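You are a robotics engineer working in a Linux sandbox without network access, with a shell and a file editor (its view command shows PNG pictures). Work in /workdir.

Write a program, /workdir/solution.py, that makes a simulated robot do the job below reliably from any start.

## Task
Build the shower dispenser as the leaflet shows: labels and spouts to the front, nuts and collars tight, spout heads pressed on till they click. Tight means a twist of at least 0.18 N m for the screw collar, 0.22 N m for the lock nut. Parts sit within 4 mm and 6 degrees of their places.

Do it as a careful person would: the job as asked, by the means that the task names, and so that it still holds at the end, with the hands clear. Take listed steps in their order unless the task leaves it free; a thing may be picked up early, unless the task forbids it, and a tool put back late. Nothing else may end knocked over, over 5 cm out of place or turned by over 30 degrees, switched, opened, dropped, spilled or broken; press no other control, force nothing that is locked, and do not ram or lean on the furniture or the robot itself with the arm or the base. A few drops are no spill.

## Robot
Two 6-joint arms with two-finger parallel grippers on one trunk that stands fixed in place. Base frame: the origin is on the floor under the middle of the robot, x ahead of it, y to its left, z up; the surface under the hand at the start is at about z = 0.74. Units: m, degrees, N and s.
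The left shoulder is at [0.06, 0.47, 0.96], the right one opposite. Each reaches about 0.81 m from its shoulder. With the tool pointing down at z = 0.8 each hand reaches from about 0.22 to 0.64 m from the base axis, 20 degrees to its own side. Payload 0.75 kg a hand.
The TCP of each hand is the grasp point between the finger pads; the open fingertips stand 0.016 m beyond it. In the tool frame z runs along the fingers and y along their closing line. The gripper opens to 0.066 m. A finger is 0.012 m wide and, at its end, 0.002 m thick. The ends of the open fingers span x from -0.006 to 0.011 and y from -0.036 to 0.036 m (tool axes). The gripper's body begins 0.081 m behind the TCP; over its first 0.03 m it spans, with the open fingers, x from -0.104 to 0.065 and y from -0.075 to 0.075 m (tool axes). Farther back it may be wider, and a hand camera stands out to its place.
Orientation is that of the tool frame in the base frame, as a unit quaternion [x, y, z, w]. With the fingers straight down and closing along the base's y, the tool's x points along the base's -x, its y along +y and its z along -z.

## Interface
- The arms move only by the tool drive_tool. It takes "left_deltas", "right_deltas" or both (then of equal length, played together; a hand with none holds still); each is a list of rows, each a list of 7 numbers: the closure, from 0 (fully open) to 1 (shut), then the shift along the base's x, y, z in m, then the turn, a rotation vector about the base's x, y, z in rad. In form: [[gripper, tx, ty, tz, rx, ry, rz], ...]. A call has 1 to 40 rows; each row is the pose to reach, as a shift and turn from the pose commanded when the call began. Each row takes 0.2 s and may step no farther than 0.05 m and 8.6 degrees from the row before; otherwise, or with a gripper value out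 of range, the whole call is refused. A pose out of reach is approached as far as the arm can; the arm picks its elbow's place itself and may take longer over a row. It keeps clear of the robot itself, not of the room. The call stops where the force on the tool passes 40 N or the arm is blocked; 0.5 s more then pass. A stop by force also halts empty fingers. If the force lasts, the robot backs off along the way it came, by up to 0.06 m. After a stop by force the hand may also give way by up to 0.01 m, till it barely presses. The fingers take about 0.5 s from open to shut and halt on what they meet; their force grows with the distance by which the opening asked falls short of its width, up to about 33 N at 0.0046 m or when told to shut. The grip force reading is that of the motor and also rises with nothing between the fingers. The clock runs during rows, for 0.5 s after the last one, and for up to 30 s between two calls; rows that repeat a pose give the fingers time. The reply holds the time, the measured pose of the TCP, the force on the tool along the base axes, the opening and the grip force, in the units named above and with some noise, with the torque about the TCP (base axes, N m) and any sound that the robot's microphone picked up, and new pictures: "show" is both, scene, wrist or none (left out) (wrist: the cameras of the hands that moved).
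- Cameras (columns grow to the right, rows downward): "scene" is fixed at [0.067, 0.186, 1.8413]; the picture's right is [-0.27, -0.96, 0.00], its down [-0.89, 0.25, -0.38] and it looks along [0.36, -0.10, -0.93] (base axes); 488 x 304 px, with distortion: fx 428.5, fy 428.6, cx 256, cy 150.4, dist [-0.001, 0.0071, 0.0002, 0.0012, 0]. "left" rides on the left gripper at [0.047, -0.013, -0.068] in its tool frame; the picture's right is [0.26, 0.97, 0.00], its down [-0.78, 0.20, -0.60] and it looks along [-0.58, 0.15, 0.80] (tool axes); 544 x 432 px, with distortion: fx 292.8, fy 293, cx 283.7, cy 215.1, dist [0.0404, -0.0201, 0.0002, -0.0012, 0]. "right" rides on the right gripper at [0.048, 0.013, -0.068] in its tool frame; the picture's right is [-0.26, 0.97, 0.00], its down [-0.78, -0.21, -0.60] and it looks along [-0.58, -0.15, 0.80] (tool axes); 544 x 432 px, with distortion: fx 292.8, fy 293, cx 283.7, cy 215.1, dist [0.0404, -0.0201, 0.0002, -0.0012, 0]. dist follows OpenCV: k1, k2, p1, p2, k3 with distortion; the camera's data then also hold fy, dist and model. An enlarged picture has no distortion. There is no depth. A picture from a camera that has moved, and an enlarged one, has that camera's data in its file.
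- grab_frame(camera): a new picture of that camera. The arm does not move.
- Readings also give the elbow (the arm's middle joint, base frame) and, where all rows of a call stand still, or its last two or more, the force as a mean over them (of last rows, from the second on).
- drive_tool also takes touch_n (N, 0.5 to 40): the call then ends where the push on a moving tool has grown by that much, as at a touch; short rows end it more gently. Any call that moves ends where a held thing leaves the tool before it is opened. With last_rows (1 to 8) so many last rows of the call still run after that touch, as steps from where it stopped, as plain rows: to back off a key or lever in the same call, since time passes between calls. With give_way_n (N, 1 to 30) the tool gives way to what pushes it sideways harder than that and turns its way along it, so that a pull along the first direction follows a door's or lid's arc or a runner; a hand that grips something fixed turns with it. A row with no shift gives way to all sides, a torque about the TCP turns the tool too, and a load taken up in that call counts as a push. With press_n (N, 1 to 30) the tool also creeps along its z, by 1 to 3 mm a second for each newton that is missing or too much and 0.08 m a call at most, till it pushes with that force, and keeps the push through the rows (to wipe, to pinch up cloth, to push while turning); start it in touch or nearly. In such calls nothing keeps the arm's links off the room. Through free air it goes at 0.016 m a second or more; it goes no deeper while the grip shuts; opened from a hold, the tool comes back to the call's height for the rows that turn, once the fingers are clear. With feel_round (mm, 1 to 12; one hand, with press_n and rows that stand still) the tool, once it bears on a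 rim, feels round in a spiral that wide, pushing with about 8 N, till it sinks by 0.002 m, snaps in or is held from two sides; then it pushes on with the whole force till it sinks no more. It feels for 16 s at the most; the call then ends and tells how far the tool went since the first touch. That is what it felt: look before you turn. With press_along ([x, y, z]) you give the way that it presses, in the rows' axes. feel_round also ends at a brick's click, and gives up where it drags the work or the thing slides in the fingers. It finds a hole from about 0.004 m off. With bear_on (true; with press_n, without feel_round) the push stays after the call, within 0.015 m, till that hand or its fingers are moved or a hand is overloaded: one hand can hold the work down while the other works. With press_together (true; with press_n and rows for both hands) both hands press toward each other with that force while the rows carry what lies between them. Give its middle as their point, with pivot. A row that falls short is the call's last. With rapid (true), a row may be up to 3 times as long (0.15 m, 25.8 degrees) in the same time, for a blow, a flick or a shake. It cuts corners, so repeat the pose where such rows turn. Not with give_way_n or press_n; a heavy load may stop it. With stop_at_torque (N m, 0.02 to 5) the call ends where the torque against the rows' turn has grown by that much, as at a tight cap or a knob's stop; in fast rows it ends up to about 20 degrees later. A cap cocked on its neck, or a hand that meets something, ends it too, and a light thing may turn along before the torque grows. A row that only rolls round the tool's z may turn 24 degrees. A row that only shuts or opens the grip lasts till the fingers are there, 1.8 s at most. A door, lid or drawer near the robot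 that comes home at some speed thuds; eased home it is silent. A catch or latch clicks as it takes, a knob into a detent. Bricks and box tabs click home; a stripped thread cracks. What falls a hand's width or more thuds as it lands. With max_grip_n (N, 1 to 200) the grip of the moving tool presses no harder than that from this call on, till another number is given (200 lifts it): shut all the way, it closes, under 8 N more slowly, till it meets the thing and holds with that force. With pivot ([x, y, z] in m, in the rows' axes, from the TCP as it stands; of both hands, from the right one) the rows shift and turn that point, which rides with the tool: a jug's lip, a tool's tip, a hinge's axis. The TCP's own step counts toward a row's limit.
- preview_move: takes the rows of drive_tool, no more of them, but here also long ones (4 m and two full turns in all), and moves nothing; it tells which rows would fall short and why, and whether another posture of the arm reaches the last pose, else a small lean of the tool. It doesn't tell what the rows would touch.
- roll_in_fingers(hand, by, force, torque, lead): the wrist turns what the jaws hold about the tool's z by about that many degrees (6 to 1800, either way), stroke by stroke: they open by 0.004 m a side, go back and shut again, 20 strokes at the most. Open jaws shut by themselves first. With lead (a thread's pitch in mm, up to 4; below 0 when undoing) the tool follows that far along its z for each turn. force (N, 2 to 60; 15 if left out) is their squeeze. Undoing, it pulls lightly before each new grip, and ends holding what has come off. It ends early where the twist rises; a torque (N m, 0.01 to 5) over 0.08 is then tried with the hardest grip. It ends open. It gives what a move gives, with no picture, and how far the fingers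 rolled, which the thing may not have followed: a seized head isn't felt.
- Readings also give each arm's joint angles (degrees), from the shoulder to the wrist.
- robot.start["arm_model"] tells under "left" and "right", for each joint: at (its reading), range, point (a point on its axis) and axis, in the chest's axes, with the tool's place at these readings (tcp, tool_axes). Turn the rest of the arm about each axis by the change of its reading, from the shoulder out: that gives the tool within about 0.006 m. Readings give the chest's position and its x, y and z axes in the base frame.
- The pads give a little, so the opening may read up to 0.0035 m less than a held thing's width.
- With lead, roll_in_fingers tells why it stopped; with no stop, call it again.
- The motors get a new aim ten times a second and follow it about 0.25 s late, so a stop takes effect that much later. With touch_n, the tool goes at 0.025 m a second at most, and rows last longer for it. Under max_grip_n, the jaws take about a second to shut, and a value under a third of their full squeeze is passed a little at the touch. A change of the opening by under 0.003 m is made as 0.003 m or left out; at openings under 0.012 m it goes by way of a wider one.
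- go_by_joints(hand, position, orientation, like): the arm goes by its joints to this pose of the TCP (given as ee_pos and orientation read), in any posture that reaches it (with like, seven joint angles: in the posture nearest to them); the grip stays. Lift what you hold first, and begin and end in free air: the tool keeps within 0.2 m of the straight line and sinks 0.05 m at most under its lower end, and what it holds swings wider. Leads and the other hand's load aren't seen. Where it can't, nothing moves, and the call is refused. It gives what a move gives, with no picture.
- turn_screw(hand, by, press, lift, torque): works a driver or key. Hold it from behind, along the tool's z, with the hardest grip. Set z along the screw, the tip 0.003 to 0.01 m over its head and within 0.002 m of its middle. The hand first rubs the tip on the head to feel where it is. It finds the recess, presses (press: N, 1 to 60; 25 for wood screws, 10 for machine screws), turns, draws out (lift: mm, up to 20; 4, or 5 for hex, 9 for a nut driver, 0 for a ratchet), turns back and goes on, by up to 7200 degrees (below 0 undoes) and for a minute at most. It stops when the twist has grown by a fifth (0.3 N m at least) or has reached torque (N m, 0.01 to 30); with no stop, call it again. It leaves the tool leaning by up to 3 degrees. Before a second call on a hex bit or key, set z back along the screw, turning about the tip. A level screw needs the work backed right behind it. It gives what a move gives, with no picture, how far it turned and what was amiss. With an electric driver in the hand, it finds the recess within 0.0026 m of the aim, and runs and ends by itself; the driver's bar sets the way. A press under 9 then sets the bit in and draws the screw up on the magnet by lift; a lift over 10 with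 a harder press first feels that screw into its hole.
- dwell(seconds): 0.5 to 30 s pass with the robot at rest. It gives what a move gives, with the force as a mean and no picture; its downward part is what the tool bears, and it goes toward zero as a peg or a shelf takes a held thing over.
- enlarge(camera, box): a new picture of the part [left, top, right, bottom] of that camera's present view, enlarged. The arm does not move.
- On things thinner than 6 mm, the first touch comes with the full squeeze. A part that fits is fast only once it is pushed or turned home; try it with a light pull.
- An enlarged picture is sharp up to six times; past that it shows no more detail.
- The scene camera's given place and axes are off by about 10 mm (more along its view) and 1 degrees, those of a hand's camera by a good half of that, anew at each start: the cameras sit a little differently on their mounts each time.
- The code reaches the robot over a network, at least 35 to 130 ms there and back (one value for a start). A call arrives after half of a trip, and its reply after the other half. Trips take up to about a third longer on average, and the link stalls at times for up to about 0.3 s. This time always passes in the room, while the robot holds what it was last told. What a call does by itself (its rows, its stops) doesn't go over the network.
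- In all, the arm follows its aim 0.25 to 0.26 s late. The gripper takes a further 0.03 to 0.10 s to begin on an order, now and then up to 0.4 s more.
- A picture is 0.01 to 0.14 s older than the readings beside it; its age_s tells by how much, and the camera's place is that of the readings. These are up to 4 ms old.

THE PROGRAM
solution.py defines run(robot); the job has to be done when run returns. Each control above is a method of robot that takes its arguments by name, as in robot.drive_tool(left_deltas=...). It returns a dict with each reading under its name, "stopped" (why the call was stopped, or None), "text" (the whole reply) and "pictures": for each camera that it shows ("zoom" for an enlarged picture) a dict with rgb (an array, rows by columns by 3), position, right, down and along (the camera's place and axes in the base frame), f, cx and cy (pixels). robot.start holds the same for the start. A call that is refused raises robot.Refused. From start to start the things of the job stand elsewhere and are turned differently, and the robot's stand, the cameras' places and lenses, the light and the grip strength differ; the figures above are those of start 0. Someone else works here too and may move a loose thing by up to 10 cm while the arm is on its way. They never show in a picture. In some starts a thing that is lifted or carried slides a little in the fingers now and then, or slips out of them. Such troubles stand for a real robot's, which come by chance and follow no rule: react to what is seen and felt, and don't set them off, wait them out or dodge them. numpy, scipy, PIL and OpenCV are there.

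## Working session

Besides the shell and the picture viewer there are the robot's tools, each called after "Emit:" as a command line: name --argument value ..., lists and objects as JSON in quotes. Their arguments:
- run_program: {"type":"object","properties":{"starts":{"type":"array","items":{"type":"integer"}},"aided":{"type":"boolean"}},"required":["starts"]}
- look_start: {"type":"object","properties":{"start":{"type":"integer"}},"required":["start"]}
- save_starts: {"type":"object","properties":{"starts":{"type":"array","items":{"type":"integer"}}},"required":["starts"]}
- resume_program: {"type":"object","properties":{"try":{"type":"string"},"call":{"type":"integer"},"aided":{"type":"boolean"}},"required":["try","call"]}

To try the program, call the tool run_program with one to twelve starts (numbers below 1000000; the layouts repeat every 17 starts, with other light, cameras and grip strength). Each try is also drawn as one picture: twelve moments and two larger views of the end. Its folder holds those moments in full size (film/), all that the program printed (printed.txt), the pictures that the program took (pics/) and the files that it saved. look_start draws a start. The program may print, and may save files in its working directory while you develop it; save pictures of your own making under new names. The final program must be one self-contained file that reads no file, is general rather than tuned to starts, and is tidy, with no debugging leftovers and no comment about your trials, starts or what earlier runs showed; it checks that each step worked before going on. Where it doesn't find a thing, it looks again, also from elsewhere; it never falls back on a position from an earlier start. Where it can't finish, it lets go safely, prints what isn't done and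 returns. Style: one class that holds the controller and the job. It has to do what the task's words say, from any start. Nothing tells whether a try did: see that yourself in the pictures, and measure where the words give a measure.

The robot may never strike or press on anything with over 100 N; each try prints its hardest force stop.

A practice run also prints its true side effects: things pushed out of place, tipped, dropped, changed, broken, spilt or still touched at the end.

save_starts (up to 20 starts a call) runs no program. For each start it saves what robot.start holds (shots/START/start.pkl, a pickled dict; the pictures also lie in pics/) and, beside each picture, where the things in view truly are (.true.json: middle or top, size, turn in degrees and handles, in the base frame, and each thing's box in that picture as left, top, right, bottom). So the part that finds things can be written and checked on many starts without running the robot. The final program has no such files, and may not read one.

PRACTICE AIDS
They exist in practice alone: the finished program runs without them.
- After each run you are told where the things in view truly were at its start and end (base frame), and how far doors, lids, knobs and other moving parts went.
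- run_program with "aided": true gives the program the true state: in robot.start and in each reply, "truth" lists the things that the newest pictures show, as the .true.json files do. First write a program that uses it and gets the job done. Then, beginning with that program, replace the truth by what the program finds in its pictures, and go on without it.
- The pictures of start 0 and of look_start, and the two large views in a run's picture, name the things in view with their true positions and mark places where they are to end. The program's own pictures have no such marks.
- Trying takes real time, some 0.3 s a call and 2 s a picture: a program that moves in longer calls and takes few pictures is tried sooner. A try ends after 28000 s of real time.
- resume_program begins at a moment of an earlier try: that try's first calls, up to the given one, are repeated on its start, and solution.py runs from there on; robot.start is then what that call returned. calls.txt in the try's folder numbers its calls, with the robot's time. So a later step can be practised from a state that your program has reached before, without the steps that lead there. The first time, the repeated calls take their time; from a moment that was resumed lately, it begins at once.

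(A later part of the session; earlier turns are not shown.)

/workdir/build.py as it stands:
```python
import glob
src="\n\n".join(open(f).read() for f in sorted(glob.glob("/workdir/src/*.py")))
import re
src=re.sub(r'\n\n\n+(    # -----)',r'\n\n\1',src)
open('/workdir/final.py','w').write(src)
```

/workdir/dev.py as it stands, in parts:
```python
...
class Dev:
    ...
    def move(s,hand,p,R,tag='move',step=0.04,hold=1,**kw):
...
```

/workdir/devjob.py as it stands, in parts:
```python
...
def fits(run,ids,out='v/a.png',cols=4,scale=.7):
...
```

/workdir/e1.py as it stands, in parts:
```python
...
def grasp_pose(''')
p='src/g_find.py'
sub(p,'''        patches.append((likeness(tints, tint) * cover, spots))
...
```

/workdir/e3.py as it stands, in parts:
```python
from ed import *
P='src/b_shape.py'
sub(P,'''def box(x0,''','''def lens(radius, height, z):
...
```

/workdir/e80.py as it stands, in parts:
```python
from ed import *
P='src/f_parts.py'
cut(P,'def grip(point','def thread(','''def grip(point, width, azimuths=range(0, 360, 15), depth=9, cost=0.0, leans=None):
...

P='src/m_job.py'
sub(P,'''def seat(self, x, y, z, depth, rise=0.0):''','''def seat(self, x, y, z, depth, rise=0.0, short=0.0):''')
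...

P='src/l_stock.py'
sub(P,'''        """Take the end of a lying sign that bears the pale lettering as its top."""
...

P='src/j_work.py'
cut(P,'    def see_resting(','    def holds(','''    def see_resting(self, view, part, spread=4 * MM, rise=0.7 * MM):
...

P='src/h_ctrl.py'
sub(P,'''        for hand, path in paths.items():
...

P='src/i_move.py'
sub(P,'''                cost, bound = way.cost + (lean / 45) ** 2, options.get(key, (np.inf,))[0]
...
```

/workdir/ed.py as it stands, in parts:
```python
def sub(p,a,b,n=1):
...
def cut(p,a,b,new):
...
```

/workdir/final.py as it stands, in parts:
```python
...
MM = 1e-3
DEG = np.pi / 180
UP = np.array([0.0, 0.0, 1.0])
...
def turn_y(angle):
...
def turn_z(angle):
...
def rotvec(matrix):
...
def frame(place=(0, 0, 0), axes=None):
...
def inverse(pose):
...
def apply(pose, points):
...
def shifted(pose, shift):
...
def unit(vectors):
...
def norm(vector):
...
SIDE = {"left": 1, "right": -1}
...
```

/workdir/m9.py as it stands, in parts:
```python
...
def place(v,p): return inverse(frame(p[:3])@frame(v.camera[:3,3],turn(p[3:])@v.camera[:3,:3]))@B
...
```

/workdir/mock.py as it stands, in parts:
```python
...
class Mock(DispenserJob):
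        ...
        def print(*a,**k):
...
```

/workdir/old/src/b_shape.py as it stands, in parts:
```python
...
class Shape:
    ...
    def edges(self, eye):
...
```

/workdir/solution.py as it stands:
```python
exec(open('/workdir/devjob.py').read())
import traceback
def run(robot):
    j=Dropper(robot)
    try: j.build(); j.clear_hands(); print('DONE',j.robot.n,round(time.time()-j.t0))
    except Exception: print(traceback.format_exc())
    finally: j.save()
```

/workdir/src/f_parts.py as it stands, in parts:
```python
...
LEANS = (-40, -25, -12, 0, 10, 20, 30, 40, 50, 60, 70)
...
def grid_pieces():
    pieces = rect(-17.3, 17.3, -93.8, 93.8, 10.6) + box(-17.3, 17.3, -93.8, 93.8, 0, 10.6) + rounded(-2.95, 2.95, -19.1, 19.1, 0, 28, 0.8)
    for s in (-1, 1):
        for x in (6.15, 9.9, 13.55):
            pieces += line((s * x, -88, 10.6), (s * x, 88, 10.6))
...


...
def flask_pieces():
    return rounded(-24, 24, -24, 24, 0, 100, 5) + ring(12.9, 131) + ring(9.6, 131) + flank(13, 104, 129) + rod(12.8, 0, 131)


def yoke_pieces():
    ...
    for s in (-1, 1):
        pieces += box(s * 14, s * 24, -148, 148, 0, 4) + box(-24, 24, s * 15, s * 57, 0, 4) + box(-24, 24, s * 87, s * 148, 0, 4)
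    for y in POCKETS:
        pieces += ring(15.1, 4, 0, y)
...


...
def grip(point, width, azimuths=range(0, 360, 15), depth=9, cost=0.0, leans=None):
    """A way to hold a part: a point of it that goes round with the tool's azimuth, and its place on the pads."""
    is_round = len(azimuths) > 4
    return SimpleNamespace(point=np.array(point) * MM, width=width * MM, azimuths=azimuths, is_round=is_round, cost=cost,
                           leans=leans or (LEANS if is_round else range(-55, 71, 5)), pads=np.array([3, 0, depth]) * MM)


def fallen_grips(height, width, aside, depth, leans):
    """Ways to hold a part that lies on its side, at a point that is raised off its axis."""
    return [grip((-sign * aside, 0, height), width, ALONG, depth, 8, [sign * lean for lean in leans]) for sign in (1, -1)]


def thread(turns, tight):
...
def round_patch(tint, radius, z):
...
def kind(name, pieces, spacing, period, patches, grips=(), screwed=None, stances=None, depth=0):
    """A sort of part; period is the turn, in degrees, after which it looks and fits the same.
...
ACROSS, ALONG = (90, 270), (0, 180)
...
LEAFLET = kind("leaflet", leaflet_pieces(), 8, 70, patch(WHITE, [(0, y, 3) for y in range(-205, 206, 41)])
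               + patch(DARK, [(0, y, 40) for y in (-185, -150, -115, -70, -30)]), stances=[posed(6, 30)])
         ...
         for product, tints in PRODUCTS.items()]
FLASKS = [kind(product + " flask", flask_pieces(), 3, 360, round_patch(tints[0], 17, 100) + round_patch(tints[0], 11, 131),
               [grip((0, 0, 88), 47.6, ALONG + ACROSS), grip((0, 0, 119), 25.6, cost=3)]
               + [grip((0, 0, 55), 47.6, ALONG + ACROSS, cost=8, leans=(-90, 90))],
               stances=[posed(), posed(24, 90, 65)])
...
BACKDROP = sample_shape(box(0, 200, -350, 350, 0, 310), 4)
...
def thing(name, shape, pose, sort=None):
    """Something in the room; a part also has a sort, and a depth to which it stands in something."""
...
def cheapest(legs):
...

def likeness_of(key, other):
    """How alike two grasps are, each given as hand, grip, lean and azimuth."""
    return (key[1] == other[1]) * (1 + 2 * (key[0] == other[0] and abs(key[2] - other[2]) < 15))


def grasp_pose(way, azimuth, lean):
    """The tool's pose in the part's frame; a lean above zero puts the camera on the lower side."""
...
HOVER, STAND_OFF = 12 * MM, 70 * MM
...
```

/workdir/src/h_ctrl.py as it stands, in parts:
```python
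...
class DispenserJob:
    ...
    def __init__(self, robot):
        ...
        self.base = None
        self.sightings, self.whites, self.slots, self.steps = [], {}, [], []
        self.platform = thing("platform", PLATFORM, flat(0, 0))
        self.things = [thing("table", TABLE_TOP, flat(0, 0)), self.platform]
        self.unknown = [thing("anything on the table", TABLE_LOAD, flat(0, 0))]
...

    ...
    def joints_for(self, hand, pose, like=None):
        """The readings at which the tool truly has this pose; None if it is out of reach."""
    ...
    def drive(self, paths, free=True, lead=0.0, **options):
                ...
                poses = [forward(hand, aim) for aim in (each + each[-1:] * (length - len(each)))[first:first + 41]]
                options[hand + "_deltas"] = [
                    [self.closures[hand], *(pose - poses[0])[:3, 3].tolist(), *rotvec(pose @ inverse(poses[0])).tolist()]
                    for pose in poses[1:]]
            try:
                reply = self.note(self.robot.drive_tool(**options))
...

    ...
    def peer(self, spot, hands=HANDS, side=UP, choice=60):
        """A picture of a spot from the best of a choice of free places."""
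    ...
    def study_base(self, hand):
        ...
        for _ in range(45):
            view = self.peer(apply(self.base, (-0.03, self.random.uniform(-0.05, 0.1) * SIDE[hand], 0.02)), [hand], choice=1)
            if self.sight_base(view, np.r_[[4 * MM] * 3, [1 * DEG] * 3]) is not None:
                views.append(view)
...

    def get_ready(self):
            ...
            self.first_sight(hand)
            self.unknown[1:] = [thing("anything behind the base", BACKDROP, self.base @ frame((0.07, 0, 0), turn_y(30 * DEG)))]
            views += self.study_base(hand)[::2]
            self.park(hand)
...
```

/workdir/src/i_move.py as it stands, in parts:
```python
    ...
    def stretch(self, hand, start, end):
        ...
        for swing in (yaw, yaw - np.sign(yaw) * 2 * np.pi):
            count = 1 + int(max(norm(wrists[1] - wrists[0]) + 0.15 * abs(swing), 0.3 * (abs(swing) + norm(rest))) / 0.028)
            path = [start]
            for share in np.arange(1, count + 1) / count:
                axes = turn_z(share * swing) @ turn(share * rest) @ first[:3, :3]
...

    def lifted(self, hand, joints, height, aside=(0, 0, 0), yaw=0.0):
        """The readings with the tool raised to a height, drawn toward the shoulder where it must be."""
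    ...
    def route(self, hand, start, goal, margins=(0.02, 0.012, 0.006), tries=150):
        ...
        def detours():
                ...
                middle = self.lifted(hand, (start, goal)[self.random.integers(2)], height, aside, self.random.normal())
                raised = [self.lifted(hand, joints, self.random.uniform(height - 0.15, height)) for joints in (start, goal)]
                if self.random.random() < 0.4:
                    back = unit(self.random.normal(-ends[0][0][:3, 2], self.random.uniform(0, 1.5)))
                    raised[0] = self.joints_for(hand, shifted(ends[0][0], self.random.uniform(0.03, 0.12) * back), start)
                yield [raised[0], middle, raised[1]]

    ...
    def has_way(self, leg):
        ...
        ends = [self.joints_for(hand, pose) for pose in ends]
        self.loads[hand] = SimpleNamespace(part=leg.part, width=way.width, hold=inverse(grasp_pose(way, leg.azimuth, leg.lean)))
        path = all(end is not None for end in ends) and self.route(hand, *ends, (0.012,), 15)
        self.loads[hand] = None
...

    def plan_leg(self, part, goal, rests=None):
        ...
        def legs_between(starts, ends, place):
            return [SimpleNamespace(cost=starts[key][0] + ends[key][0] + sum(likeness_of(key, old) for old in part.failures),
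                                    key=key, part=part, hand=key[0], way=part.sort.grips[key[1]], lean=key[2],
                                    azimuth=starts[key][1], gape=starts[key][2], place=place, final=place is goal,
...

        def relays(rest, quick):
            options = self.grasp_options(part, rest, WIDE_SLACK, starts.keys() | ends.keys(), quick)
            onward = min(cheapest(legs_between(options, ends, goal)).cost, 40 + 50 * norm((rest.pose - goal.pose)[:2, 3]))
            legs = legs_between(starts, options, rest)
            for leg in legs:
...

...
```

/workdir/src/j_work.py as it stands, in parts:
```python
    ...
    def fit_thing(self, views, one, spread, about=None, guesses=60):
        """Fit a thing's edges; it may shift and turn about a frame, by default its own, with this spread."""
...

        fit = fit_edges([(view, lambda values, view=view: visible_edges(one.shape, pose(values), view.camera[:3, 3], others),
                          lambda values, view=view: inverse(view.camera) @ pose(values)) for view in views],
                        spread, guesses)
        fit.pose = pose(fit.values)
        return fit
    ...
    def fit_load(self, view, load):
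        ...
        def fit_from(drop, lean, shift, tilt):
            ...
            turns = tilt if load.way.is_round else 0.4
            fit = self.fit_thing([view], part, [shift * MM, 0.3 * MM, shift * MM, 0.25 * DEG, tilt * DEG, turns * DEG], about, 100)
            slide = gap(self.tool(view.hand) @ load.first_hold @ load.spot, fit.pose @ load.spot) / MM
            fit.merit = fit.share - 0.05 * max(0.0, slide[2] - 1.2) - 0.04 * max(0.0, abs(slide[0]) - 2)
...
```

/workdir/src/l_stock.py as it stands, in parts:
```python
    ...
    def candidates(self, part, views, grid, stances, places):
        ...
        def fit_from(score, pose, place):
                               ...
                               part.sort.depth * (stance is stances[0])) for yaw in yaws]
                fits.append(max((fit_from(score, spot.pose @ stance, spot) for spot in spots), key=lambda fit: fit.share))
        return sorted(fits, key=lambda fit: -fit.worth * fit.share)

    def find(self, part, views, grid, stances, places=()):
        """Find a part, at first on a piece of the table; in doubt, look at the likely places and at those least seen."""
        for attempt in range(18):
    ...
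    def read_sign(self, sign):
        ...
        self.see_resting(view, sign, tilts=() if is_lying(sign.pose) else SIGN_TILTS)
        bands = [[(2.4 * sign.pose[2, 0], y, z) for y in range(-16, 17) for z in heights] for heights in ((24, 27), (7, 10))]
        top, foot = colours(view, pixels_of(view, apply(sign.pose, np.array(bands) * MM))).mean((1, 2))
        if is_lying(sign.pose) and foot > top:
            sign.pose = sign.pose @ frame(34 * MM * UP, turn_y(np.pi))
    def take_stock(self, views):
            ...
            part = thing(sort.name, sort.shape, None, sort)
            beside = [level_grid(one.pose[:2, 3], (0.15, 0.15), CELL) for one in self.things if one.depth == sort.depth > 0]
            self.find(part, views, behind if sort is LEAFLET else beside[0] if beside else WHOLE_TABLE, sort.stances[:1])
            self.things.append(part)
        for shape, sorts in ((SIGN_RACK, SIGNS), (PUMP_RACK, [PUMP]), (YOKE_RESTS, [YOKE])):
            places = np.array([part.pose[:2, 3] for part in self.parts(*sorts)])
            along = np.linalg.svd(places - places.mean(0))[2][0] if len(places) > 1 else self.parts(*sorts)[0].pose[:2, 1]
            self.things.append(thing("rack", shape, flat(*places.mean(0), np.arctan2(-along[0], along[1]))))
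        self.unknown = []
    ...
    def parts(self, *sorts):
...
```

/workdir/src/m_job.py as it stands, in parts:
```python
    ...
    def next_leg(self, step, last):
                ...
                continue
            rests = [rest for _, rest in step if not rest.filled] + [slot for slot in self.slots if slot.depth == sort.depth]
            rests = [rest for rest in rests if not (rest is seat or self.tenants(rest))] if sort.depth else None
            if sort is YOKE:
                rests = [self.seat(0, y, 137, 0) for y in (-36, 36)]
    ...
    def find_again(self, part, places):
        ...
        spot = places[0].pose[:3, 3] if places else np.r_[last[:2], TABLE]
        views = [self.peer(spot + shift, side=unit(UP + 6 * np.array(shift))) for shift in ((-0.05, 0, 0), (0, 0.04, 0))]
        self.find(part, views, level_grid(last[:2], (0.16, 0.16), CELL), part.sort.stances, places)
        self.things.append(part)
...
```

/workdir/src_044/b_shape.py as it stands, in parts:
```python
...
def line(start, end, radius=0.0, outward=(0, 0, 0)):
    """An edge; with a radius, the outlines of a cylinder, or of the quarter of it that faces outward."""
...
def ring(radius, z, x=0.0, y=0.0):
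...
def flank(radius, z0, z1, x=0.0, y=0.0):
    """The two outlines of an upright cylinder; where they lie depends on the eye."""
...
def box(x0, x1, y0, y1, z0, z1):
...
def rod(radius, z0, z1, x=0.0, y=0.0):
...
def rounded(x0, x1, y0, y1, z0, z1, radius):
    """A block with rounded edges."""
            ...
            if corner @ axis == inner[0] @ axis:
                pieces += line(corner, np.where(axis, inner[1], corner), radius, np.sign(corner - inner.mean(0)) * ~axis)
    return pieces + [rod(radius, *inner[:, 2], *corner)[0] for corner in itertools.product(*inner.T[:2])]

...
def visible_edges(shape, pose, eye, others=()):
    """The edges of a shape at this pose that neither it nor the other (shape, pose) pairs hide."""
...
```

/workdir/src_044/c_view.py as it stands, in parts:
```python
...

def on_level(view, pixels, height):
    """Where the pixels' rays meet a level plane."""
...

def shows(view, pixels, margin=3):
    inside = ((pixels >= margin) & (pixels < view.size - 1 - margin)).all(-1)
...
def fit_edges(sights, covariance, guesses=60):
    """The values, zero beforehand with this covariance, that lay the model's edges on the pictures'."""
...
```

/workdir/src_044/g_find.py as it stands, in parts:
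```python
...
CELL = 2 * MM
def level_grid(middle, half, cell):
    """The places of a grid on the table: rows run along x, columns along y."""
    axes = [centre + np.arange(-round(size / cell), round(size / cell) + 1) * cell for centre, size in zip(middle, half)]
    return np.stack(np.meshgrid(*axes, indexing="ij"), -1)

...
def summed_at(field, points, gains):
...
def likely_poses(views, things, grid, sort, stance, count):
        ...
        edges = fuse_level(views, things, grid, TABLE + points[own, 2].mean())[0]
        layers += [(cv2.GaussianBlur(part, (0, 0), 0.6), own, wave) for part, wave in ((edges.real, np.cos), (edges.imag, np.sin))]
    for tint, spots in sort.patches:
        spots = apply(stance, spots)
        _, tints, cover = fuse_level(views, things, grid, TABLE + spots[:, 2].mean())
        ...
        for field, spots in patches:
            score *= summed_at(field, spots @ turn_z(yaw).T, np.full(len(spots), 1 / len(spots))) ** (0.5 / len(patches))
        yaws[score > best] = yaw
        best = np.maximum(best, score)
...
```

```bash
cd /workdir; cp -r src src_pre_tidy; python - <<'E'
from ed import *
sub('src/b_shape.py','''                pieces += line(corner, np.where(axis, inner[1], corner), radius, np.sign(corner - inner.mean(0)) * ~axis)
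''','''                outward = np.sign(corner - inner.mean(0)) * ~axis
                pieces += line(corner, np.where(axis, inner[1], corner), radius, outward)
''')
cut('src/c_view.py','def on_level(','def shows(','')
P='src/f_parts.py'
sub(P,'''box(-17.3, 17.3, -93.8, 93.8, 0, 10.6) + rounded(-2.95, 2.95, -19.1, 19.1, 0, 28, 0.8)
''','''box(-17.3, 17.3, -93.8, 93.8, 0, 10.6)
    pieces += rounded(-2.95, 2.95, -19.1, 19.1, 0, 28, 0.8)
''')
sub(P,'''    return rounded(-24, 24, -24, 24, 0, 100, 5) + ring(12.9, 131) + ring(9.6, 131) + flank(13, 104, 129) + rod(12.8, 0, 131)
''','''    pieces = rounded(-24, 24, -24, 24, 0, 100, 5)
    return pieces + ring(12.9, 131) + ring(9.6, 131) + flank(13, 104, 129) + rod(12.8, 0, 131)
''')
sub(P,''' + box(-24, 24, s * 15, s * 57, 0, 4) + box(-24, 24, s * 87, s * 148, 0, 4)
''','''
        pieces += box(-24, 24, s * 15, s * 57, 0, 4) + box(-24, 24, s * 87, s * 148, 0, 4)
''')
sub(P,'''    return SimpleNamespace(point=np.array(point) * MM, width=width * MM, azimuths=azimuths, is_round=is_round, cost=cost,
                           leans=leans or (LEANS if is_round else range(-55, 71, 5)), pads=np.array([3, 0, depth]) * MM)
''','''    return SimpleNamespace(point=np.array(point) * MM, width=width * MM, azimuths=azimuths, is_round=is_round,
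                           leans=leans or (LEANS if is_round else range(-55, 71, 5)), cost=cost,
                           pads=np.array([3, 0, depth]) * MM)
''')
sub(P,'''    return [grip((-sign * aside, 0, height), width, ALONG, depth, 8, [sign * lean for lean in leans]) for sign in (1, -1)]
''','''    return [grip((-sign * aside, 0, height), width, ALONG, depth, 8, [sign * lean for lean in leans])
            for sign in (1, -1)]
''')
sub(P,'''FLASKS = [kind(product + " flask", flask_pieces(), 3, 360, round_patch(tints[0], 17, 100) + round_patch(tints[0], 11, 131),
''','''FLASKS = [kind(product + " flask", flask_pieces(), 3, 360,
               round_patch(tints[0], 17, 100) + round_patch(tints[0], 11, 131),
''')
P='src/g_find.py'
sub(P,'''    axes = [centre + np.arange(-round(size / cell), round(size / cell) + 1) * cell for centre, size in zip(middle, half)]
''','''    counts = [round(size / cell) for size in half]
    axes = [centre + np.arange(-count, count + 1) * cell for centre, count in zip(middle, counts)]
''')
sub(P,'''        layers += [(cv2.GaussianBlur(part, (0, 0), 0.6), own, wave) for part, wave in ((edges.real, np.cos), (edges.imag, np.sin))]
''','''        layers += [(cv2.GaussianBlur(part, (0, 0), 0.6), own, wave)
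                   for part, wave in ((edges.real, np.cos), (edges.imag, np.sin))]
''')
sub(P,'''            score *= summed_at(field, spots @ turn_z(yaw).T, np.full(len(spots), 1 / len(spots))) ** (0.5 / len(patches))
''','''            tinted = summed_at(field, spots @ turn_z(yaw).T, np.full(len(spots), 1 / len(spots)))
            score *= tinted ** (0.5 / len(patches))
''')
P='src/h_ctrl.py'
sub(P,'''                options[hand + "_deltas"] = [
                    [self.closures[hand], *(pose - poses[0])[:3, 3].tolist(), *rotvec(pose @ inverse(poses[0])).tolist()]
                    for pose in poses[1:]]
''','''                moves = [np.r_[(pose - poses[0])[:3, 3], rotvec(pose @ inverse(poses[0]))] for pose in poses[1:]]
                options[hand + "_deltas"] = [[self.closures[hand], *move.tolist()] for move in moves]
''')
sub(P,'''            view = self.peer(apply(self.base, (-0.03, self.random.uniform(-0.05, 0.1) * SIDE[hand], 0.02)), [hand], choice=1)
''','''            spot = apply(self.base, (-0.03, self.random.uniform(-0.05, 0.1) * SIDE[hand], 0.02))
            view = self.peer(spot, [hand], choice=1)
''')
sub(P,'''            self.unknown[1:] = [thing("anything behind the base", BACKDROP, self.base @ frame((0.07, 0, 0), turn_y(30 * DEG)))]
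''','''            behind = self.base @ frame((0.07, 0, 0), turn_y(30 * DEG))
            self.unknown[1:] = [thing("anything behind the base", BACKDROP, behind)]
''')
P='src/i_move.py'
sub(P,'''            count = 1 + int(max(norm(wrists[1] - wrists[0]) + 0.15 * abs(swing), 0.3 * (abs(swing) + norm(rest))) / 0.028)
            path = [start]
''','''            length = max(norm(wrists[1] - wrists[0]) + 0.15 * abs(swing), 0.3 * (abs(swing) + norm(rest)))
            count, path = 1 + int(length / 0.028), [start]
''')
sub(P,'''                raised = [self.lifted(hand, joints, self.random.uniform(height - 0.15, height)) for joints in (start, goal)]
''','''                raised = [self.lifted(hand, joints, self.random.uniform(height - 0.15, height))
                          for joints in (start, goal)]
''')
sub(P,'''                    raised[0] = self.joints_for(hand, shifted(ends[0][0], self.random.uniform(0.03, 0.12) * back), start)
''','''                    drawn_back = shifted(ends[0][0], self.random.uniform(0.03, 0.12) * back)
                    raised[0] = self.joints_for(hand, drawn_back, start)
''')
sub(P,'''                steps = []
                for shift in ((place.depth + HOVER) * UP, 0, -0.03 * pose[:3, 2], -STAND_OFF * pose[:3, 2])[:4 - 3 * quick]:
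''','''                steps, shifts = [], [(place.depth + HOVER) * UP, 0, -0.03 * pose[:3, 2], -STAND_OFF * pose[:3, 2]]
                for shift in shifts[:1] if quick else shifts:
''')
sub(P,'''        self.loads[hand] = SimpleNamespace(part=leg.part, width=way.width, hold=inverse(grasp_pose(way, leg.azimuth, leg.lean)))
''','''        hold = inverse(grasp_pose(way, leg.azimuth, leg.lean))
        self.loads[hand] = SimpleNamespace(part=leg.part, width=way.width, hold=hold)
''')
sub(P,'''            return [SimpleNamespace(cost=starts[key][0] + ends[key][0] + sum(likeness_of(key, old) for old in part.failures),
''','''            return [SimpleNamespace(cost=starts[key][0] + ends[key][0] + mistrust(key, part.failures),
''')
sub(P,'''            onward = min(cheapest(legs_between(options, ends, goal)).cost, 40 + 50 * norm((rest.pose - goal.pose)[:2, 3]))
''','''            away = norm((rest.pose - goal.pose)[:2, 3])
            onward = min(cheapest(legs_between(options, ends, goal)).cost, 40 + 50 * away)
''')
sub('src/f_parts.py','''def likeness_of(key, other):
    """How alike two grasps are, each given as hand, grip, lean and azimuth."""
    return (key[1] == other[1]) * (1 + 2 * (key[0] == other[0] and abs(key[2] - other[2]) < 15))
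''','''def mistrust(key, failures):
    """A cost for a grasp being like those that failed; each is given as hand, grip, lean and azimuth."""
    return sum((key[1] == old[1]) * (1 + 2 * (key[0] == old[0] and abs(key[2] - old[2]) < 15)) for old in failures)
''')
P='src/j_work.py'
sub(P,'''        fit = fit_edges([(view, lambda values, view=view: visible_edges(one.shape, pose(values), view.camera[:3, 3], others),
                          lambda values, view=view: inverse(view.camera) @ pose(values)) for view in views],
                        spread, guesses)
''','''        def sight(view):
            return (view, lambda values: visible_edges(one.shape, pose(values), view.camera[:3, 3], others),
                    lambda values: inverse(view.camera) @ pose(values))

        fit = fit_edges([sight(view) for view in views], spread, guesses)
''')
sub(P,'''            fit = self.fit_thing([view], part, [shift * MM, 0.3 * MM, shift * MM, 0.25 * DEG, tilt * DEG, turns * DEG], about, 100)
''','''            spread = [shift * MM, 0.3 * MM, shift * MM, 0.25 * DEG, tilt * DEG, turns * DEG]
            fit = self.fit_thing([view], part, spread, about, 100)
''')
P='src/l_stock.py'
sub(P,'''                fits.append(max((fit_from(score, spot.pose @ stance, spot) for spot in spots), key=lambda fit: fit.share))
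''','''                turned = [fit_from(score, spot.pose @ stance, spot) for spot in spots]
                fits.append(max(turned, key=lambda fit: fit.share))
''')
sub(P,'''"""Find a part, at first on a piece of the table; in doubt, look at the likely places and at those least seen."""''','''"""Find a part, at first on a piece of the table; in doubt, look at likely places and at those least seen."""''')
sub(P,'''        bands = [[(2.4 * sign.pose[2, 0], y, z) for y in range(-16, 17) for z in heights] for heights in ((24, 27), (7, 10))]
''','''        bands = [[(2.4 * sign.pose[2, 0], y, z) for y in range(-16, 17) for z in heights]
                 for heights in ((24, 27), (7, 10))]
''')
sub(P,'''            beside = [level_grid(one.pose[:2, 3], (0.15, 0.15), CELL) for one in self.things if one.depth == sort.depth > 0]
            self.find(part, views, behind if sort is LEAFLET else beside[0] if beside else WHOLE_TABLE, sort.stances[:1])
''','''            mates = [one for one in self.things if one.depth == sort.depth > 0]
            grid = level_grid(mates[0].pose[:2, 3], (0.15, 0.15), CELL) if mates else WHOLE_TABLE
            self.find(part, views, behind if sort is LEAFLET else grid, sort.stances[:1])
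''')
sub(P,'''            places = np.array([part.pose[:2, 3] for part in self.parts(*sorts)])
            along = np.linalg.svd(places - places.mean(0))[2][0] if len(places) > 1 else self.parts(*sorts)[0].pose[:2, 1]
''','''            parts = self.parts(*sorts)
            places = np.array([part.pose[:2, 3] for part in parts])
            along = np.linalg.svd(places - places.mean(0))[2][0] if len(parts) > 1 else parts[0].pose[:2, 1]
''')
P='src/m_job.py'
sub(P,'''            rests = [rest for _, rest in step if not rest.filled] + [slot for slot in self.slots if slot.depth == sort.depth]
''','''            rests = [rest for _, rest in step if not rest.filled]
            rests += [slot for slot in self.slots if slot.depth == sort.depth]
''')
sub(P,'''        views = [self.peer(spot + shift, side=unit(UP + 6 * np.array(shift))) for shift in ((-0.05, 0, 0), (0, 0.04, 0))]
''','''        shifts = np.array([(-0.05, 0, 0), (0, 0.04, 0)])
        views = [self.peer(spot + shift, side=unit(UP + 6 * shift)) for shift in shifts]
''')
E
python build.py; awk 'length>120{print FILENAME":"FNR": "length}' src/*.py; grep -l "on_level\|likeness_of" *.py | head -20;  timeout 500 python t70.py "[100]" 9 2>&1 | tail -3
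```

```text
e1.py
m12.py
m14.py
start 100 layout 15
pan l g2 lean-5 az270>90 c0.7 | grid l g6 lean-10 az270>90 c1.4 | sign l g5 lean-25 az90>90 c2.4 | sign l g5 lean-10 az270>90 c1.4 | sign l g5 lean-15 az90>90 c1.5 | flask l g48 lean-35 az90>90 c3.6 | flask l g48 lean-20 az270>270 c8.1 | flask l g48 lean-20 az90>90 c2.0 | flask l g48 lean5 az270>270 c1.5 | yoke l g48 lean-20 az90>90 c1.5 | nut r g27 lean-12 az75>15 c9.1 s0.0434 | nut l g27 lean0 az315>90.0 c3.5 s150.0 | nut r g27 lean10 az180>112.5 c3.7 s150.0 | insert r g14 lean50 az345>45 c4.2 | insert r g14 lean40 az105>60 c2.5 | insert r g14 lean20 az315>45 c1.6 | collar r g34 lean0 az150>165 c9.7 s0.05 | collar l g34 lean10 az165>37.5 c4.1 s150.0 | collar r g34 lean10 az90>135 c11.0 s0.05 | collar l g34 lean20 az285>7.5 c5.4 s105.0 | collar r g34 lean20 az330>105.0 c5.0 s120.0 | head r g27 lean50 az24>24 c6.3 | head r g27 lean10 az150>150 c6.8 | head l g27 lean20 az336>336 c1.3 | head r g27 lean40 az336>336 c3.5 | 
 cpu 132 sim 1125 calls 635 pics 131
```

```bash
cd /workdir; cp final.py solution.py; cp final.py final_045.py; python -c "import solution; print('ok')"; df -h /workdir | tail -1; du -sh runs
```

```text
ok
/dev/vda        252G  6.1G   76G   8% /
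4.6G	runs
```

Emit:
run_program --starts '[200,201,202,203,204,205]'

```text
start 200: the program ran to its end; ended at 2119 s after 1004 calls; force stops 0; side effects: none; picture: runs/045_start200/film.png
truly, at the start (base frame, m): shampoo flask middle [0.514, 0.184, 0.805], turned 14.0 degrees; shampoo sign middle [0.379, 0.261, 0.761], turned -88.0 degrees; pump insert middle [0.475, -0.204, 0.824], turned -69.0 degrees; conditioner flask middle [0.243, 0.523, 0.805], turned 30.0 degrees; conditioner sign middle [0.375, 0.401, 0.761], turned -88.0 degrees; pump insert middle [0.496, -0.26, 0.824], turned -69.0 degrees; body wash flask middle [0.481, 0.339, 0.805], turned -132.0 degrees; body wash sign middle [0.377, 0.331, 0.761], turned -88.0 degrees; pump insert middle [0.517, -0.316, 0.824], turned -69.0 degrees; locking yoke middle [0.221, -0.02, 0.754], turned -85.0 degrees; drip pan middle [0.316, 0.354, 0.749], turned -88.0 degrees; drip grid middle [0.234, 0.291, 0.754], turned -96.0 degrees; screw collar middle [0.387, -0.207, 0.749], turned -104.0 degrees; spout head middle [0.304, -0.185, 0.751], turned -126.0 degrees; screw collar middle [0.38, -0.283, 0.749], turned -75.0 degrees; spout head middle [0.29, -0.279, 0.751], turned -67.0 degrees
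truly, at the end (base frame, m): shampoo flask middle [0.438, 0.102, 0.811], turned -91.0 degrees; shampoo sign middle [0.397, 0.102, 0.779], turned -90.0 degrees; pump insert middle [0.438, 0.03, 0.835], turned 43.0 degrees; conditioner flask middle [0.438, 0.03, 0.811], turned -91.0 degrees; conditioner sign middle [0.396, 0.031, 0.779], turned 90.0 degrees; pump insert middle [0.439, -0.042, 0.835], turned 43.0 degrees; body wash flask middle [0.439, -0.042, 0.811], turned -91.0 degrees; body wash sign middle [0.397, -0.041, 0.779], turned 90.0 degrees; pump insert middle [0.438, 0.102, 0.835], turned -88.0 degrees; locking yoke middle [0.439, 0.031, 0.854], turned -90.0 degrees; drip pan middle [0.358, 0.031, 0.755], turned 90.0 degrees; drip grid middle [0.359, 0.031, 0.764], turned 90.0 degrees; screw collar middle [0.438, 0.03, 0.873], turned -2.0 degrees; spout head middle [0.422, 0.03, 0.911], turned -90.0 degrees; screw collar middle [0.438, 0.102, 0.873], turned -114.0 degrees; spout head middle [0.423, -0.042, 0.91], turned -90.0 degrees
Starting over: the left arm was stopped on its way.
Starting over: the screw collar does not go into its place.
The dispenser is built.

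start 201: the program ran to its end; ended at 2201 s after 1045 calls; force stops 0; side effects: none; picture: runs/045_start201/film.png
truly, at the start (base frame, m): shampoo flask middle [0.636, 0.352, 0.805], turned 164.0 degrees; shampoo sign middle [0.431, 0.143, 0.761], turned -104.0 degrees; pump insert middle [0.525, -0.311, 0.824], turned -106.0 degrees; conditioner flask middle [0.543, 0.264, 0.805], turned -166.0 degrees; conditioner sign middle [0.465, 0.279, 0.761], turned -104.0 degrees; pump insert middle [0.508, -0.369, 0.824], turned -106.0 degrees; body wash flask middle [0.505, 0.016, 0.805], turned 100.0 degrees; body wash sign middle [0.448, 0.211, 0.761], turned -104.0 degrees; pump insert middle [0.491, -0.426, 0.824], turned -106.0 degrees; locking yoke middle [0.251, -0.073, 0.754], turned -88.0 degrees; drip pan middle [0.352, 0.236, 0.749], turned 86.0 degrees; drip grid middle [0.239, 0.226, 0.754], turned -96.0 degrees; screw collar middle [0.5, -0.194, 0.749], turned -114.0 degrees; spout head middle [0.312, -0.29, 0.751], turned -100.0 degrees; screw collar middle [0.389, -0.302, 0.749], turned -79.0 degrees; spout head middle [0.348, -0.357, 0.751], turned -88.0 degrees
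truly, at the end (base frame, m): shampoo flask middle [0.439, 0.002, 0.811], turned -90.0 degrees; shampoo sign middle [0.397, 0.001, 0.779], turned -90.0 degrees; pump insert middle [0.438, 0.003, 0.835], turned 167.0 degrees; conditioner flask middle [0.438, -0.071, 0.811], turned -90.0 degrees; conditioner sign middle [0.397, -0.071, 0.779], turned 90.0 degrees; pump insert middle [0.438, -0.07, 0.835], turned 140.0 degrees; body wash flask middle [0.439, -0.142, 0.811], turned -91.0 degrees; body wash sign middle [0.396, -0.142, 0.779], turned -90.0 degrees; pump insert middle [0.438, -0.142, 0.835], turned 66.0 degrees; locking yoke middle [0.439, -0.071, 0.854], turned -90.0 degrees; drip pan middle [0.359, -0.071, 0.755], turned -90.0 degrees; drip grid middle [0.358, -0.069, 0.764], turned 90.0 degrees; screw collar middle [0.439, 0.002, 0.873], turned 83.0 degrees; spout head middle [0.422, -0.07, 0.91], turned -90.0 degrees; screw collar middle [0.438, -0.071, 0.873], turned 22.0 degrees; screw collar middle [0.439, -0.142, 0.873], turned 176.0 degrees
The dispenser is built.

start 202: the program ran to its end; ended at 2267 s after 1080 calls; force stops 0; side effects: none; picture: runs/045_start202/film.png
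truly, at the start (base frame, m): shampoo flask middle [0.558, 0.26, 0.805], turned -148.0 degrees; shampoo sign middle [0.481, 0.265, 0.761], turned -79.0 degrees; pump insert middle [0.532, -0.218, 0.824], turned -85.0 degrees; conditioner flask middle [0.672, 0.346, 0.805], turned -173.0 degrees; conditioner sign middle [0.454, 0.403, 0.761], turned -79.0 degrees; pump insert middle [0.537, -0.278, 0.824], turned -85.0 degrees; body wash flask middle [0.574, 0.385, 0.805], turned 146.0 degrees; body wash sign middle [0.468, 0.334, 0.761], turned -79.0 degrees; pump insert middle [0.541, -0.338, 0.824], turned -85.0 degrees; locking yoke middle [0.274, 0.031, 0.754], turned -85.0 degrees; drip pan middle [0.381, 0.386, 0.749], turned -97.0 degrees; drip grid middle [0.28, 0.371, 0.754], turned -86.0 degrees; screw collar middle [0.432, -0.146, 0.749], turned -136.0 degrees; spout head middle [0.297, -0.166, 0.751], turned -90.0 degrees; screw collar middle [0.436, -0.217, 0.749], turned -60.0 degrees; spout head middle [0.335, -0.288, 0.751], turned -71.0 degrees
truly, at the end (base frame, m): shampoo flask middle [0.488, 0.102, 0.811], turned -88.0 degrees; shampoo sign middle [0.445, 0.103, 0.779], turned -90.0 degrees; pump insert middle [0.488, 0.029, 0.835], turned -93.0 degrees; conditioner flask middle [0.488, 0.03, 0.811], turned -92.0 degrees; conditioner sign middle [0.445, 0.03, 0.779], turned -90.0 degrees; pump insert middle [0.488, 0.101, 0.835], turned -137.0 degrees; body wash flask middle [0.488, -0.042, 0.811], turned -91.0 degrees; body wash sign middle [0.445, -0.041, 0.779], turned -90.0 degrees; pump insert middle [0.488, -0.043, 0.835], turned -140.0 degrees; locking yoke middle [0.487, 0.031, 0.854], turned -90.0 degrees; drip pan middle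 [0.409, 0.029, 0.755], turned 90.0 degrees; drip grid middle [0.409, 0.03, 0.764], turned 90.0 degrees; screw collar middle [0.488, -0.042, 0.873], turned -157.0 degrees; spout head middle [0.472, -0.043, 0.911], turned -90.0 degrees; screw collar middle [0.488, 0.102, 0.873], turned 152.0 degrees; spout head middle [0.472, 0.029, 0.91], turned -90.0 degrees
The dispenser is built.

start 203: the program ran to its end; ended at 2131 s after 971 calls; force stops 0; side effects: none; picture: runs/045_start203/film.png
truly, at the start (base frame, m): shampoo flask middle [0.68, 0.305, 0.805], turned 100.0 degrees; shampoo sign middle [0.437, 0.227, 0.761], turned -100.0 degrees; pump insert middle [0.536, -0.291, 0.824], turned -55.0 degrees; conditioner flask middle [0.598, 0.163, 0.805], turned 96.0 degrees; pump insert middle [0.57, -0.341, 0.824], turned -55.0 degrees; body wash flask middle [0.529, 0.417, 0.805], turned -67.0 degrees; body wash sign middle [0.449, 0.296, 0.761], turned -100.0 degrees; pump insert middle [0.605, -0.39, 0.824], turned -55.0 degrees; locking yoke middle [0.296, -0.037, 0.754], turned -100.0 degrees; drip pan middle [0.36, 0.245, 0.749], turned -85.0 degrees; drip grid middle [0.288, 0.26, 0.754], turned -91.0 degrees; screw collar middle [0.461, -0.2, 0.749], turned -118.0 degrees; spout head middle [0.354, -0.238, 0.751], turned -67.0 degrees; screw collar middle [0.45, -0.289, 0.749], turned -88.0 degrees; spout head middle [0.339, -0.315, 0.751], turned 63.0 degrees; screw collar middle [0.441, -0.374, 0.749], turned -26.0 degrees
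truly, at the end (base frame, m): shampoo flask middle [0.488, 0.052, 0.811], turned -91.0 degrees; shampoo sign middle [0.447, 0.051, 0.779], turned 90.0 degrees; pump insert middle [0.487, -0.021, 0.835], turned 56.0 degrees; conditioner flask middle [0.488, -0.02, 0.811], turned -91.0 degrees; conditioner sign middle [0.447, -0.021, 0.779], turned 90.0 degrees; body wash flask middle [0.488, -0.092, 0.811], turned -92.0 degrees; body wash sign middle [0.447, -0.091, 0.779], turned 90.0 degrees; pump insert middle [0.488, 0.052, 0.835], turned -63.0 degrees; locking yoke middle [0.489, -0.02, 0.854], turned -90.0 degrees; drip pan middle [0.409, -0.021, 0.755], turned 90.0 degrees; drip grid middle [0.41, -0.021, 0.764], turned 90.0 degrees; screw collar middle [0.488, -0.092, 0.873], turned -19.0 degrees; spout head middle [0.472, -0.092, 0.91], turned -90.0 degrees; screw collar middle [0.488, -0.02, 0.873], turned 56.0 degrees; spout head middle [0.471, -0.02, 0.91], turned -90.0 degrees; screw collar middle [0.488, 0.052, 0.873], turned 134.0 degrees
Starting over: the screw collar is not where it was.
The dispenser is built.

start 204: the program ran to its end; ended at 2069 s after 972 calls; force stops 0; side effects: none; picture: runs/045_start204/film.png
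truly, at the start (base frame, m): shampoo flask middle [0.588, 0.272, 0.805], turned -104.0 degrees; shampoo sign middle [0.489, 0.234, 0.761], turned -92.0 degrees; pump insert middle [0.506, -0.152, 0.824], turned -86.0 degrees; conditioner flask middle [0.513, 0.137, 0.805], turned -35.0 degrees; conditioner sign middle [0.495, 0.374, 0.761], turned -92.0 degrees; pump insert middle [0.51, -0.212, 0.824], turned -86.0 degrees; body wash flask middle [0.433, 0.513, 0.805], turned -67.0 degrees; body wash sign middle [0.492, 0.304, 0.761], turned -92.0 degrees; pump insert middle [0.514, -0.271, 0.824], turned -86.0 degrees; locking yoke middle [0.251, 0.011, 0.754], turned -93.0 degrees; drip pan middle [0.34, 0.317, 0.749], turned -92.0 degrees; drip grid middle [0.226, 0.327, 0.754], turned -77.0 degrees; screw collar middle [0.391, -0.139, 0.749], turned -87.0 degrees; spout head middle [0.311, -0.209, 0.751], turned -127.0 degrees; screw collar middle [0.4, -0.295, 0.749], turned -59.0 degrees; spout head middle [0.278, -0.281, 0.751], turned -98.0 degrees
truly, at the end (base frame, m): shampoo flask middle [0.439, 0.102, 0.811], turned -91.0 degrees; shampoo sign middle [0.397, 0.101, 0.779], turned -90.0 degrees; conditioner flask middle [0.438, 0.03, 0.811], turned -91.0 degrees; conditioner sign middle [0.395, 0.031, 0.779], turned -90.0 degrees; pump insert middle [0.438, 0.03, 0.835], turned -6.0 degrees; body wash flask middle [0.439, -0.042, 0.811], turned -91.0 degrees; body wash sign middle [0.397, -0.041, 0.779], turned -90.0 degrees; pump insert middle [0.438, 0.102, 0.835], turned -5.0 degrees; locking yoke middle [0.438, 0.029, 0.854], turned -90.0 degrees; drip pan middle [0.358, 0.031, 0.755], turned 90.0 degrees; drip grid middle [0.359, 0.028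, 0.764], turned 90.0 degrees; screw collar middle [0.439, 0.102, 0.873], turned 176.0 degrees; spout head middle [0.422, 0.102, 0.91], turned -90.0 degrees; screw collar middle [0.438, 0.03, 0.873], turned 93.0 degrees; spout head middle [0.423, -0.042, 0.91], turned -90.0 degrees; screw collar middle [0.439, -0.042, 0.873], turned -41.0 degrees
The dispenser is built.

start 205: the program ran to its end; ended at 3224 s after 1976 calls; force stops 0; side effects: none; picture: runs/045_start205/film.png
truly, at the start (base frame, m): shampoo flask middle [0.362, 0.068, 0.805], turned 87.0 degrees; shampoo sign middle [0.443, 0.12, 0.761], turned -90.0 degrees; pump insert middle [0.561, -0.366, 0.824], turned -85.0 degrees; conditioner flask middle [0.548, 0.096, 0.805], turned -109.0 degrees; conditioner sign middle [0.443, 0.26, 0.761], turned -90.0 degrees; pump insert middle [0.567, -0.426, 0.824], turned -85.0 degrees; body wash flask middle [0.564, -0.112, 0.805], turned 71.0 degrees; body wash sign middle [0.443, 0.19, 0.761], turned -90.0 degrees; pump insert middle [0.572, -0.486, 0.824], turned -85.0 degrees; locking yoke middle [0.292, -0.118, 0.754], turned -88.0 degrees; drip pan middle [0.353, 0.324, 0.749], turned -99.0 degrees; drip grid middle [0.269, 0.229, 0.754], turned -98.0 degrees; screw collar middle [0.581, -0.264, 0.749], turned -66.0 degrees; spout head middle [0.333, -0.342, 0.751], turned -108.0 degrees; screw collar middle [0.437, -0.363, 0.749], turned 94.0 degrees; spout head middle [0.326, -0.427, 0.751], turned 61.0 degrees
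truly, at the end (base frame, m): shampoo flask middle [0.488, -0.048, 0.811], turned -92.0 degrees; shampoo sign middle [0.447, -0.048, 0.779], turned -90.0 degrees; conditioner flask middle [0.488, -0.12, 0.811], turned -91.0 degrees; conditioner sign middle [0.446, -0.12, 0.779], turned 90.0 degrees; body wash flask middle [0.489, -0.193, 0.811], turned -90.0 degrees; body wash sign middle [0.446, -0.191, 0.779], turned 90.0 degrees; locking yoke middle [0.487, -0.121, 0.854], turned -90.0 degrees; drip pan middle [0.409, -0.121, 0.755], turned -90.0 degrees; drip grid middle [0.408, -0.12, 0.764], turned -90.0 degrees; screw collar middle [0.489, -0.193, 0.873], turned 156.0 degrees; spout head middle [0.472, -0.121, 0.91], turned -90.0 degrees; screw collar middle [0.488, -0.12, 0.873], turned 10.0 degrees; spout head middle [0.472, -0.048, 0.91], turned -90.0 degrees; screw collar middle [0.488, -0.048, 0.873], turned -38.0 degrees; spout head middle [0.472, -0.192, 0.911], turned -90.0 degrees; lock nut middle [0.488, 0.012, 0.864], turned 168.0 degrees
Starting over: the lock nut does not come tight.
The dispenser is built.
```

View /workdir/runs/045_start205/film.png

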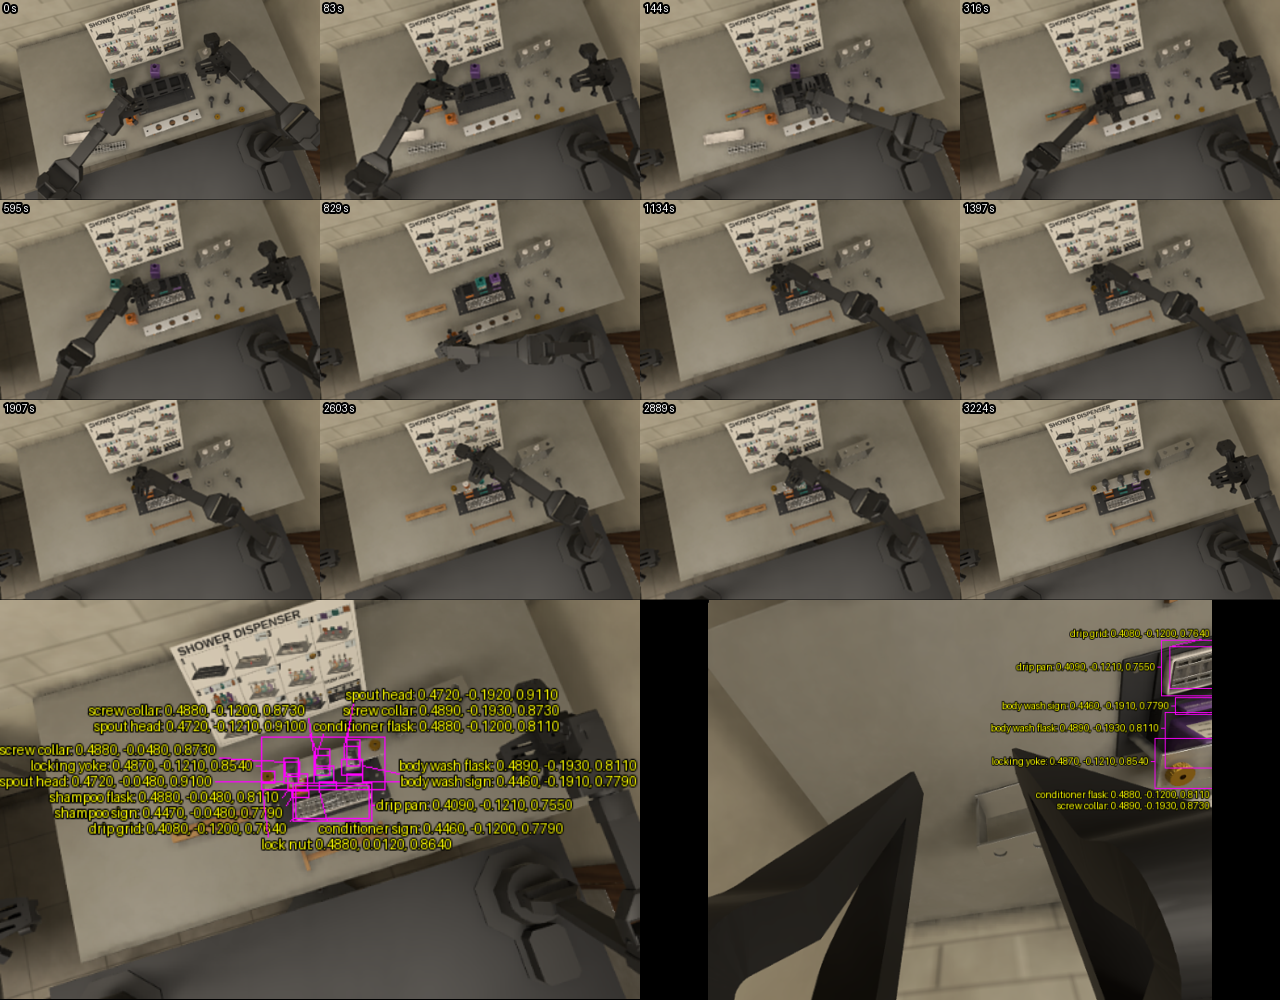

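```bash
cd /workdir; ls runs/045_start205 runs/045_start205/film; head -c 1500 runs/045_start205/calls.txt; echo; wc runs/045_start205/calls.txt; grep -n -i "stop\|block" runs/045_start200/calls.txt | grep -v torque | cut -c1-400 | head
```

```text
runs/045_start205:
calls.txt
film
film.png
pics
printed.txt
solution.py

runs/045_start205/film:
00_0s.png
01_83s.png
02_144s.png
03_316s.png
04_595s.png
05_829s.png
06_1134s.png
07_1397s.png
08_1907s.png
09_2603s.png
10_2889s.png
11_3224s.png
1 4.4 s drive_tool
2 5.8 s drive_tool
3 5.9 s grab_frame
4 6.0 s grab_frame
5 7.1 s drive_tool
6 7.2 s grab_frame
7 7.3 s grab_frame
8 8.5 s drive_tool
9 8.6 s grab_frame
10 8.7 s grab_frame
11 13.4 s drive_tool
12 13.5 s grab_frame
13 15.9 s drive_tool
14 18.7 s drive_tool
15 18.8 s grab_frame
16 21.7 s drive_tool
17 21.7 s grab_frame
18 25.8 s drive_tool
19 25.9 s grab_frame
20 28.2 s drive_tool
21 28.4 s grab_frame
22 31.5 s drive_tool
23 31.6 s grab_frame
24 35.7 s drive_tool
25 35.8 s grab_frame
26 38.9 s drive_tool
27 38.9 s grab_frame
28 44.9 s drive_tool
29 44.9 s grab_frame
30 47.4 s drive_tool
31 47.5 s grab_frame
32 52.6 s drive_tool
33 52.7 s grab_frame
34 55.1 s drive_tool
35 55.4 s grab_frame
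36 59.2 s drive_tool
37 59.3 s grab_frame
38 63.4 s drive_tool
39 63.5 s grab_frame
40 67.8 s drive_tool
41 67.9 s grab_frame
42 72.0 s drive_tool
43 72.0 s grab_frame
44 77.4 s drive_tool
45 77.4 s grab_frame
46 83.3 s drive_tool
47 83.4 s grab_frame
48 85.1 s drive_tool
49 85.2 s grab_frame
50 90.1 s drive_tool
51 93.8 s drive_tool
52 93.9 s grab_frame
53 96.7 s drive_tool
54 96.8 s grab_frame
55 99.7 s drive_tool
56 99.8 s grab_frame
57 102.3 s drive_tool
58 102.4 s grab_frame
59 104.1 s drive_tool
60 104.2 s grab_frame
61 110.1 s drive_tool
62 110.2 s grab_frame
63 113.1 s drive_tool
64 113.2 s grab_frame
65 118.3 s drive_tool
66 118.4 s grab_frame
67 121.3 s drive_tool
68 121.4 s grab_frame
69 123.7 s drive_tool
70 123.8 s grab_frame
71 127.3 s drive_tool
72 127.4 s gr
 1976  7904 47636 runs/045_start205/calls.txt
```

```bash
cd /workdir; cat dev_solution.py; cp dev_solution.py solution.py
```

```text
exec(open('/workdir/devjob.py').read())
import traceback
def run(robot):
    j=Lab(robot)
    try: j.build(); j.clear_hands(); print('DONE',j.robot.n,round(time.time()-j.t0))
    except Exception: print(traceback.format_exc())
    finally: j.save()
```

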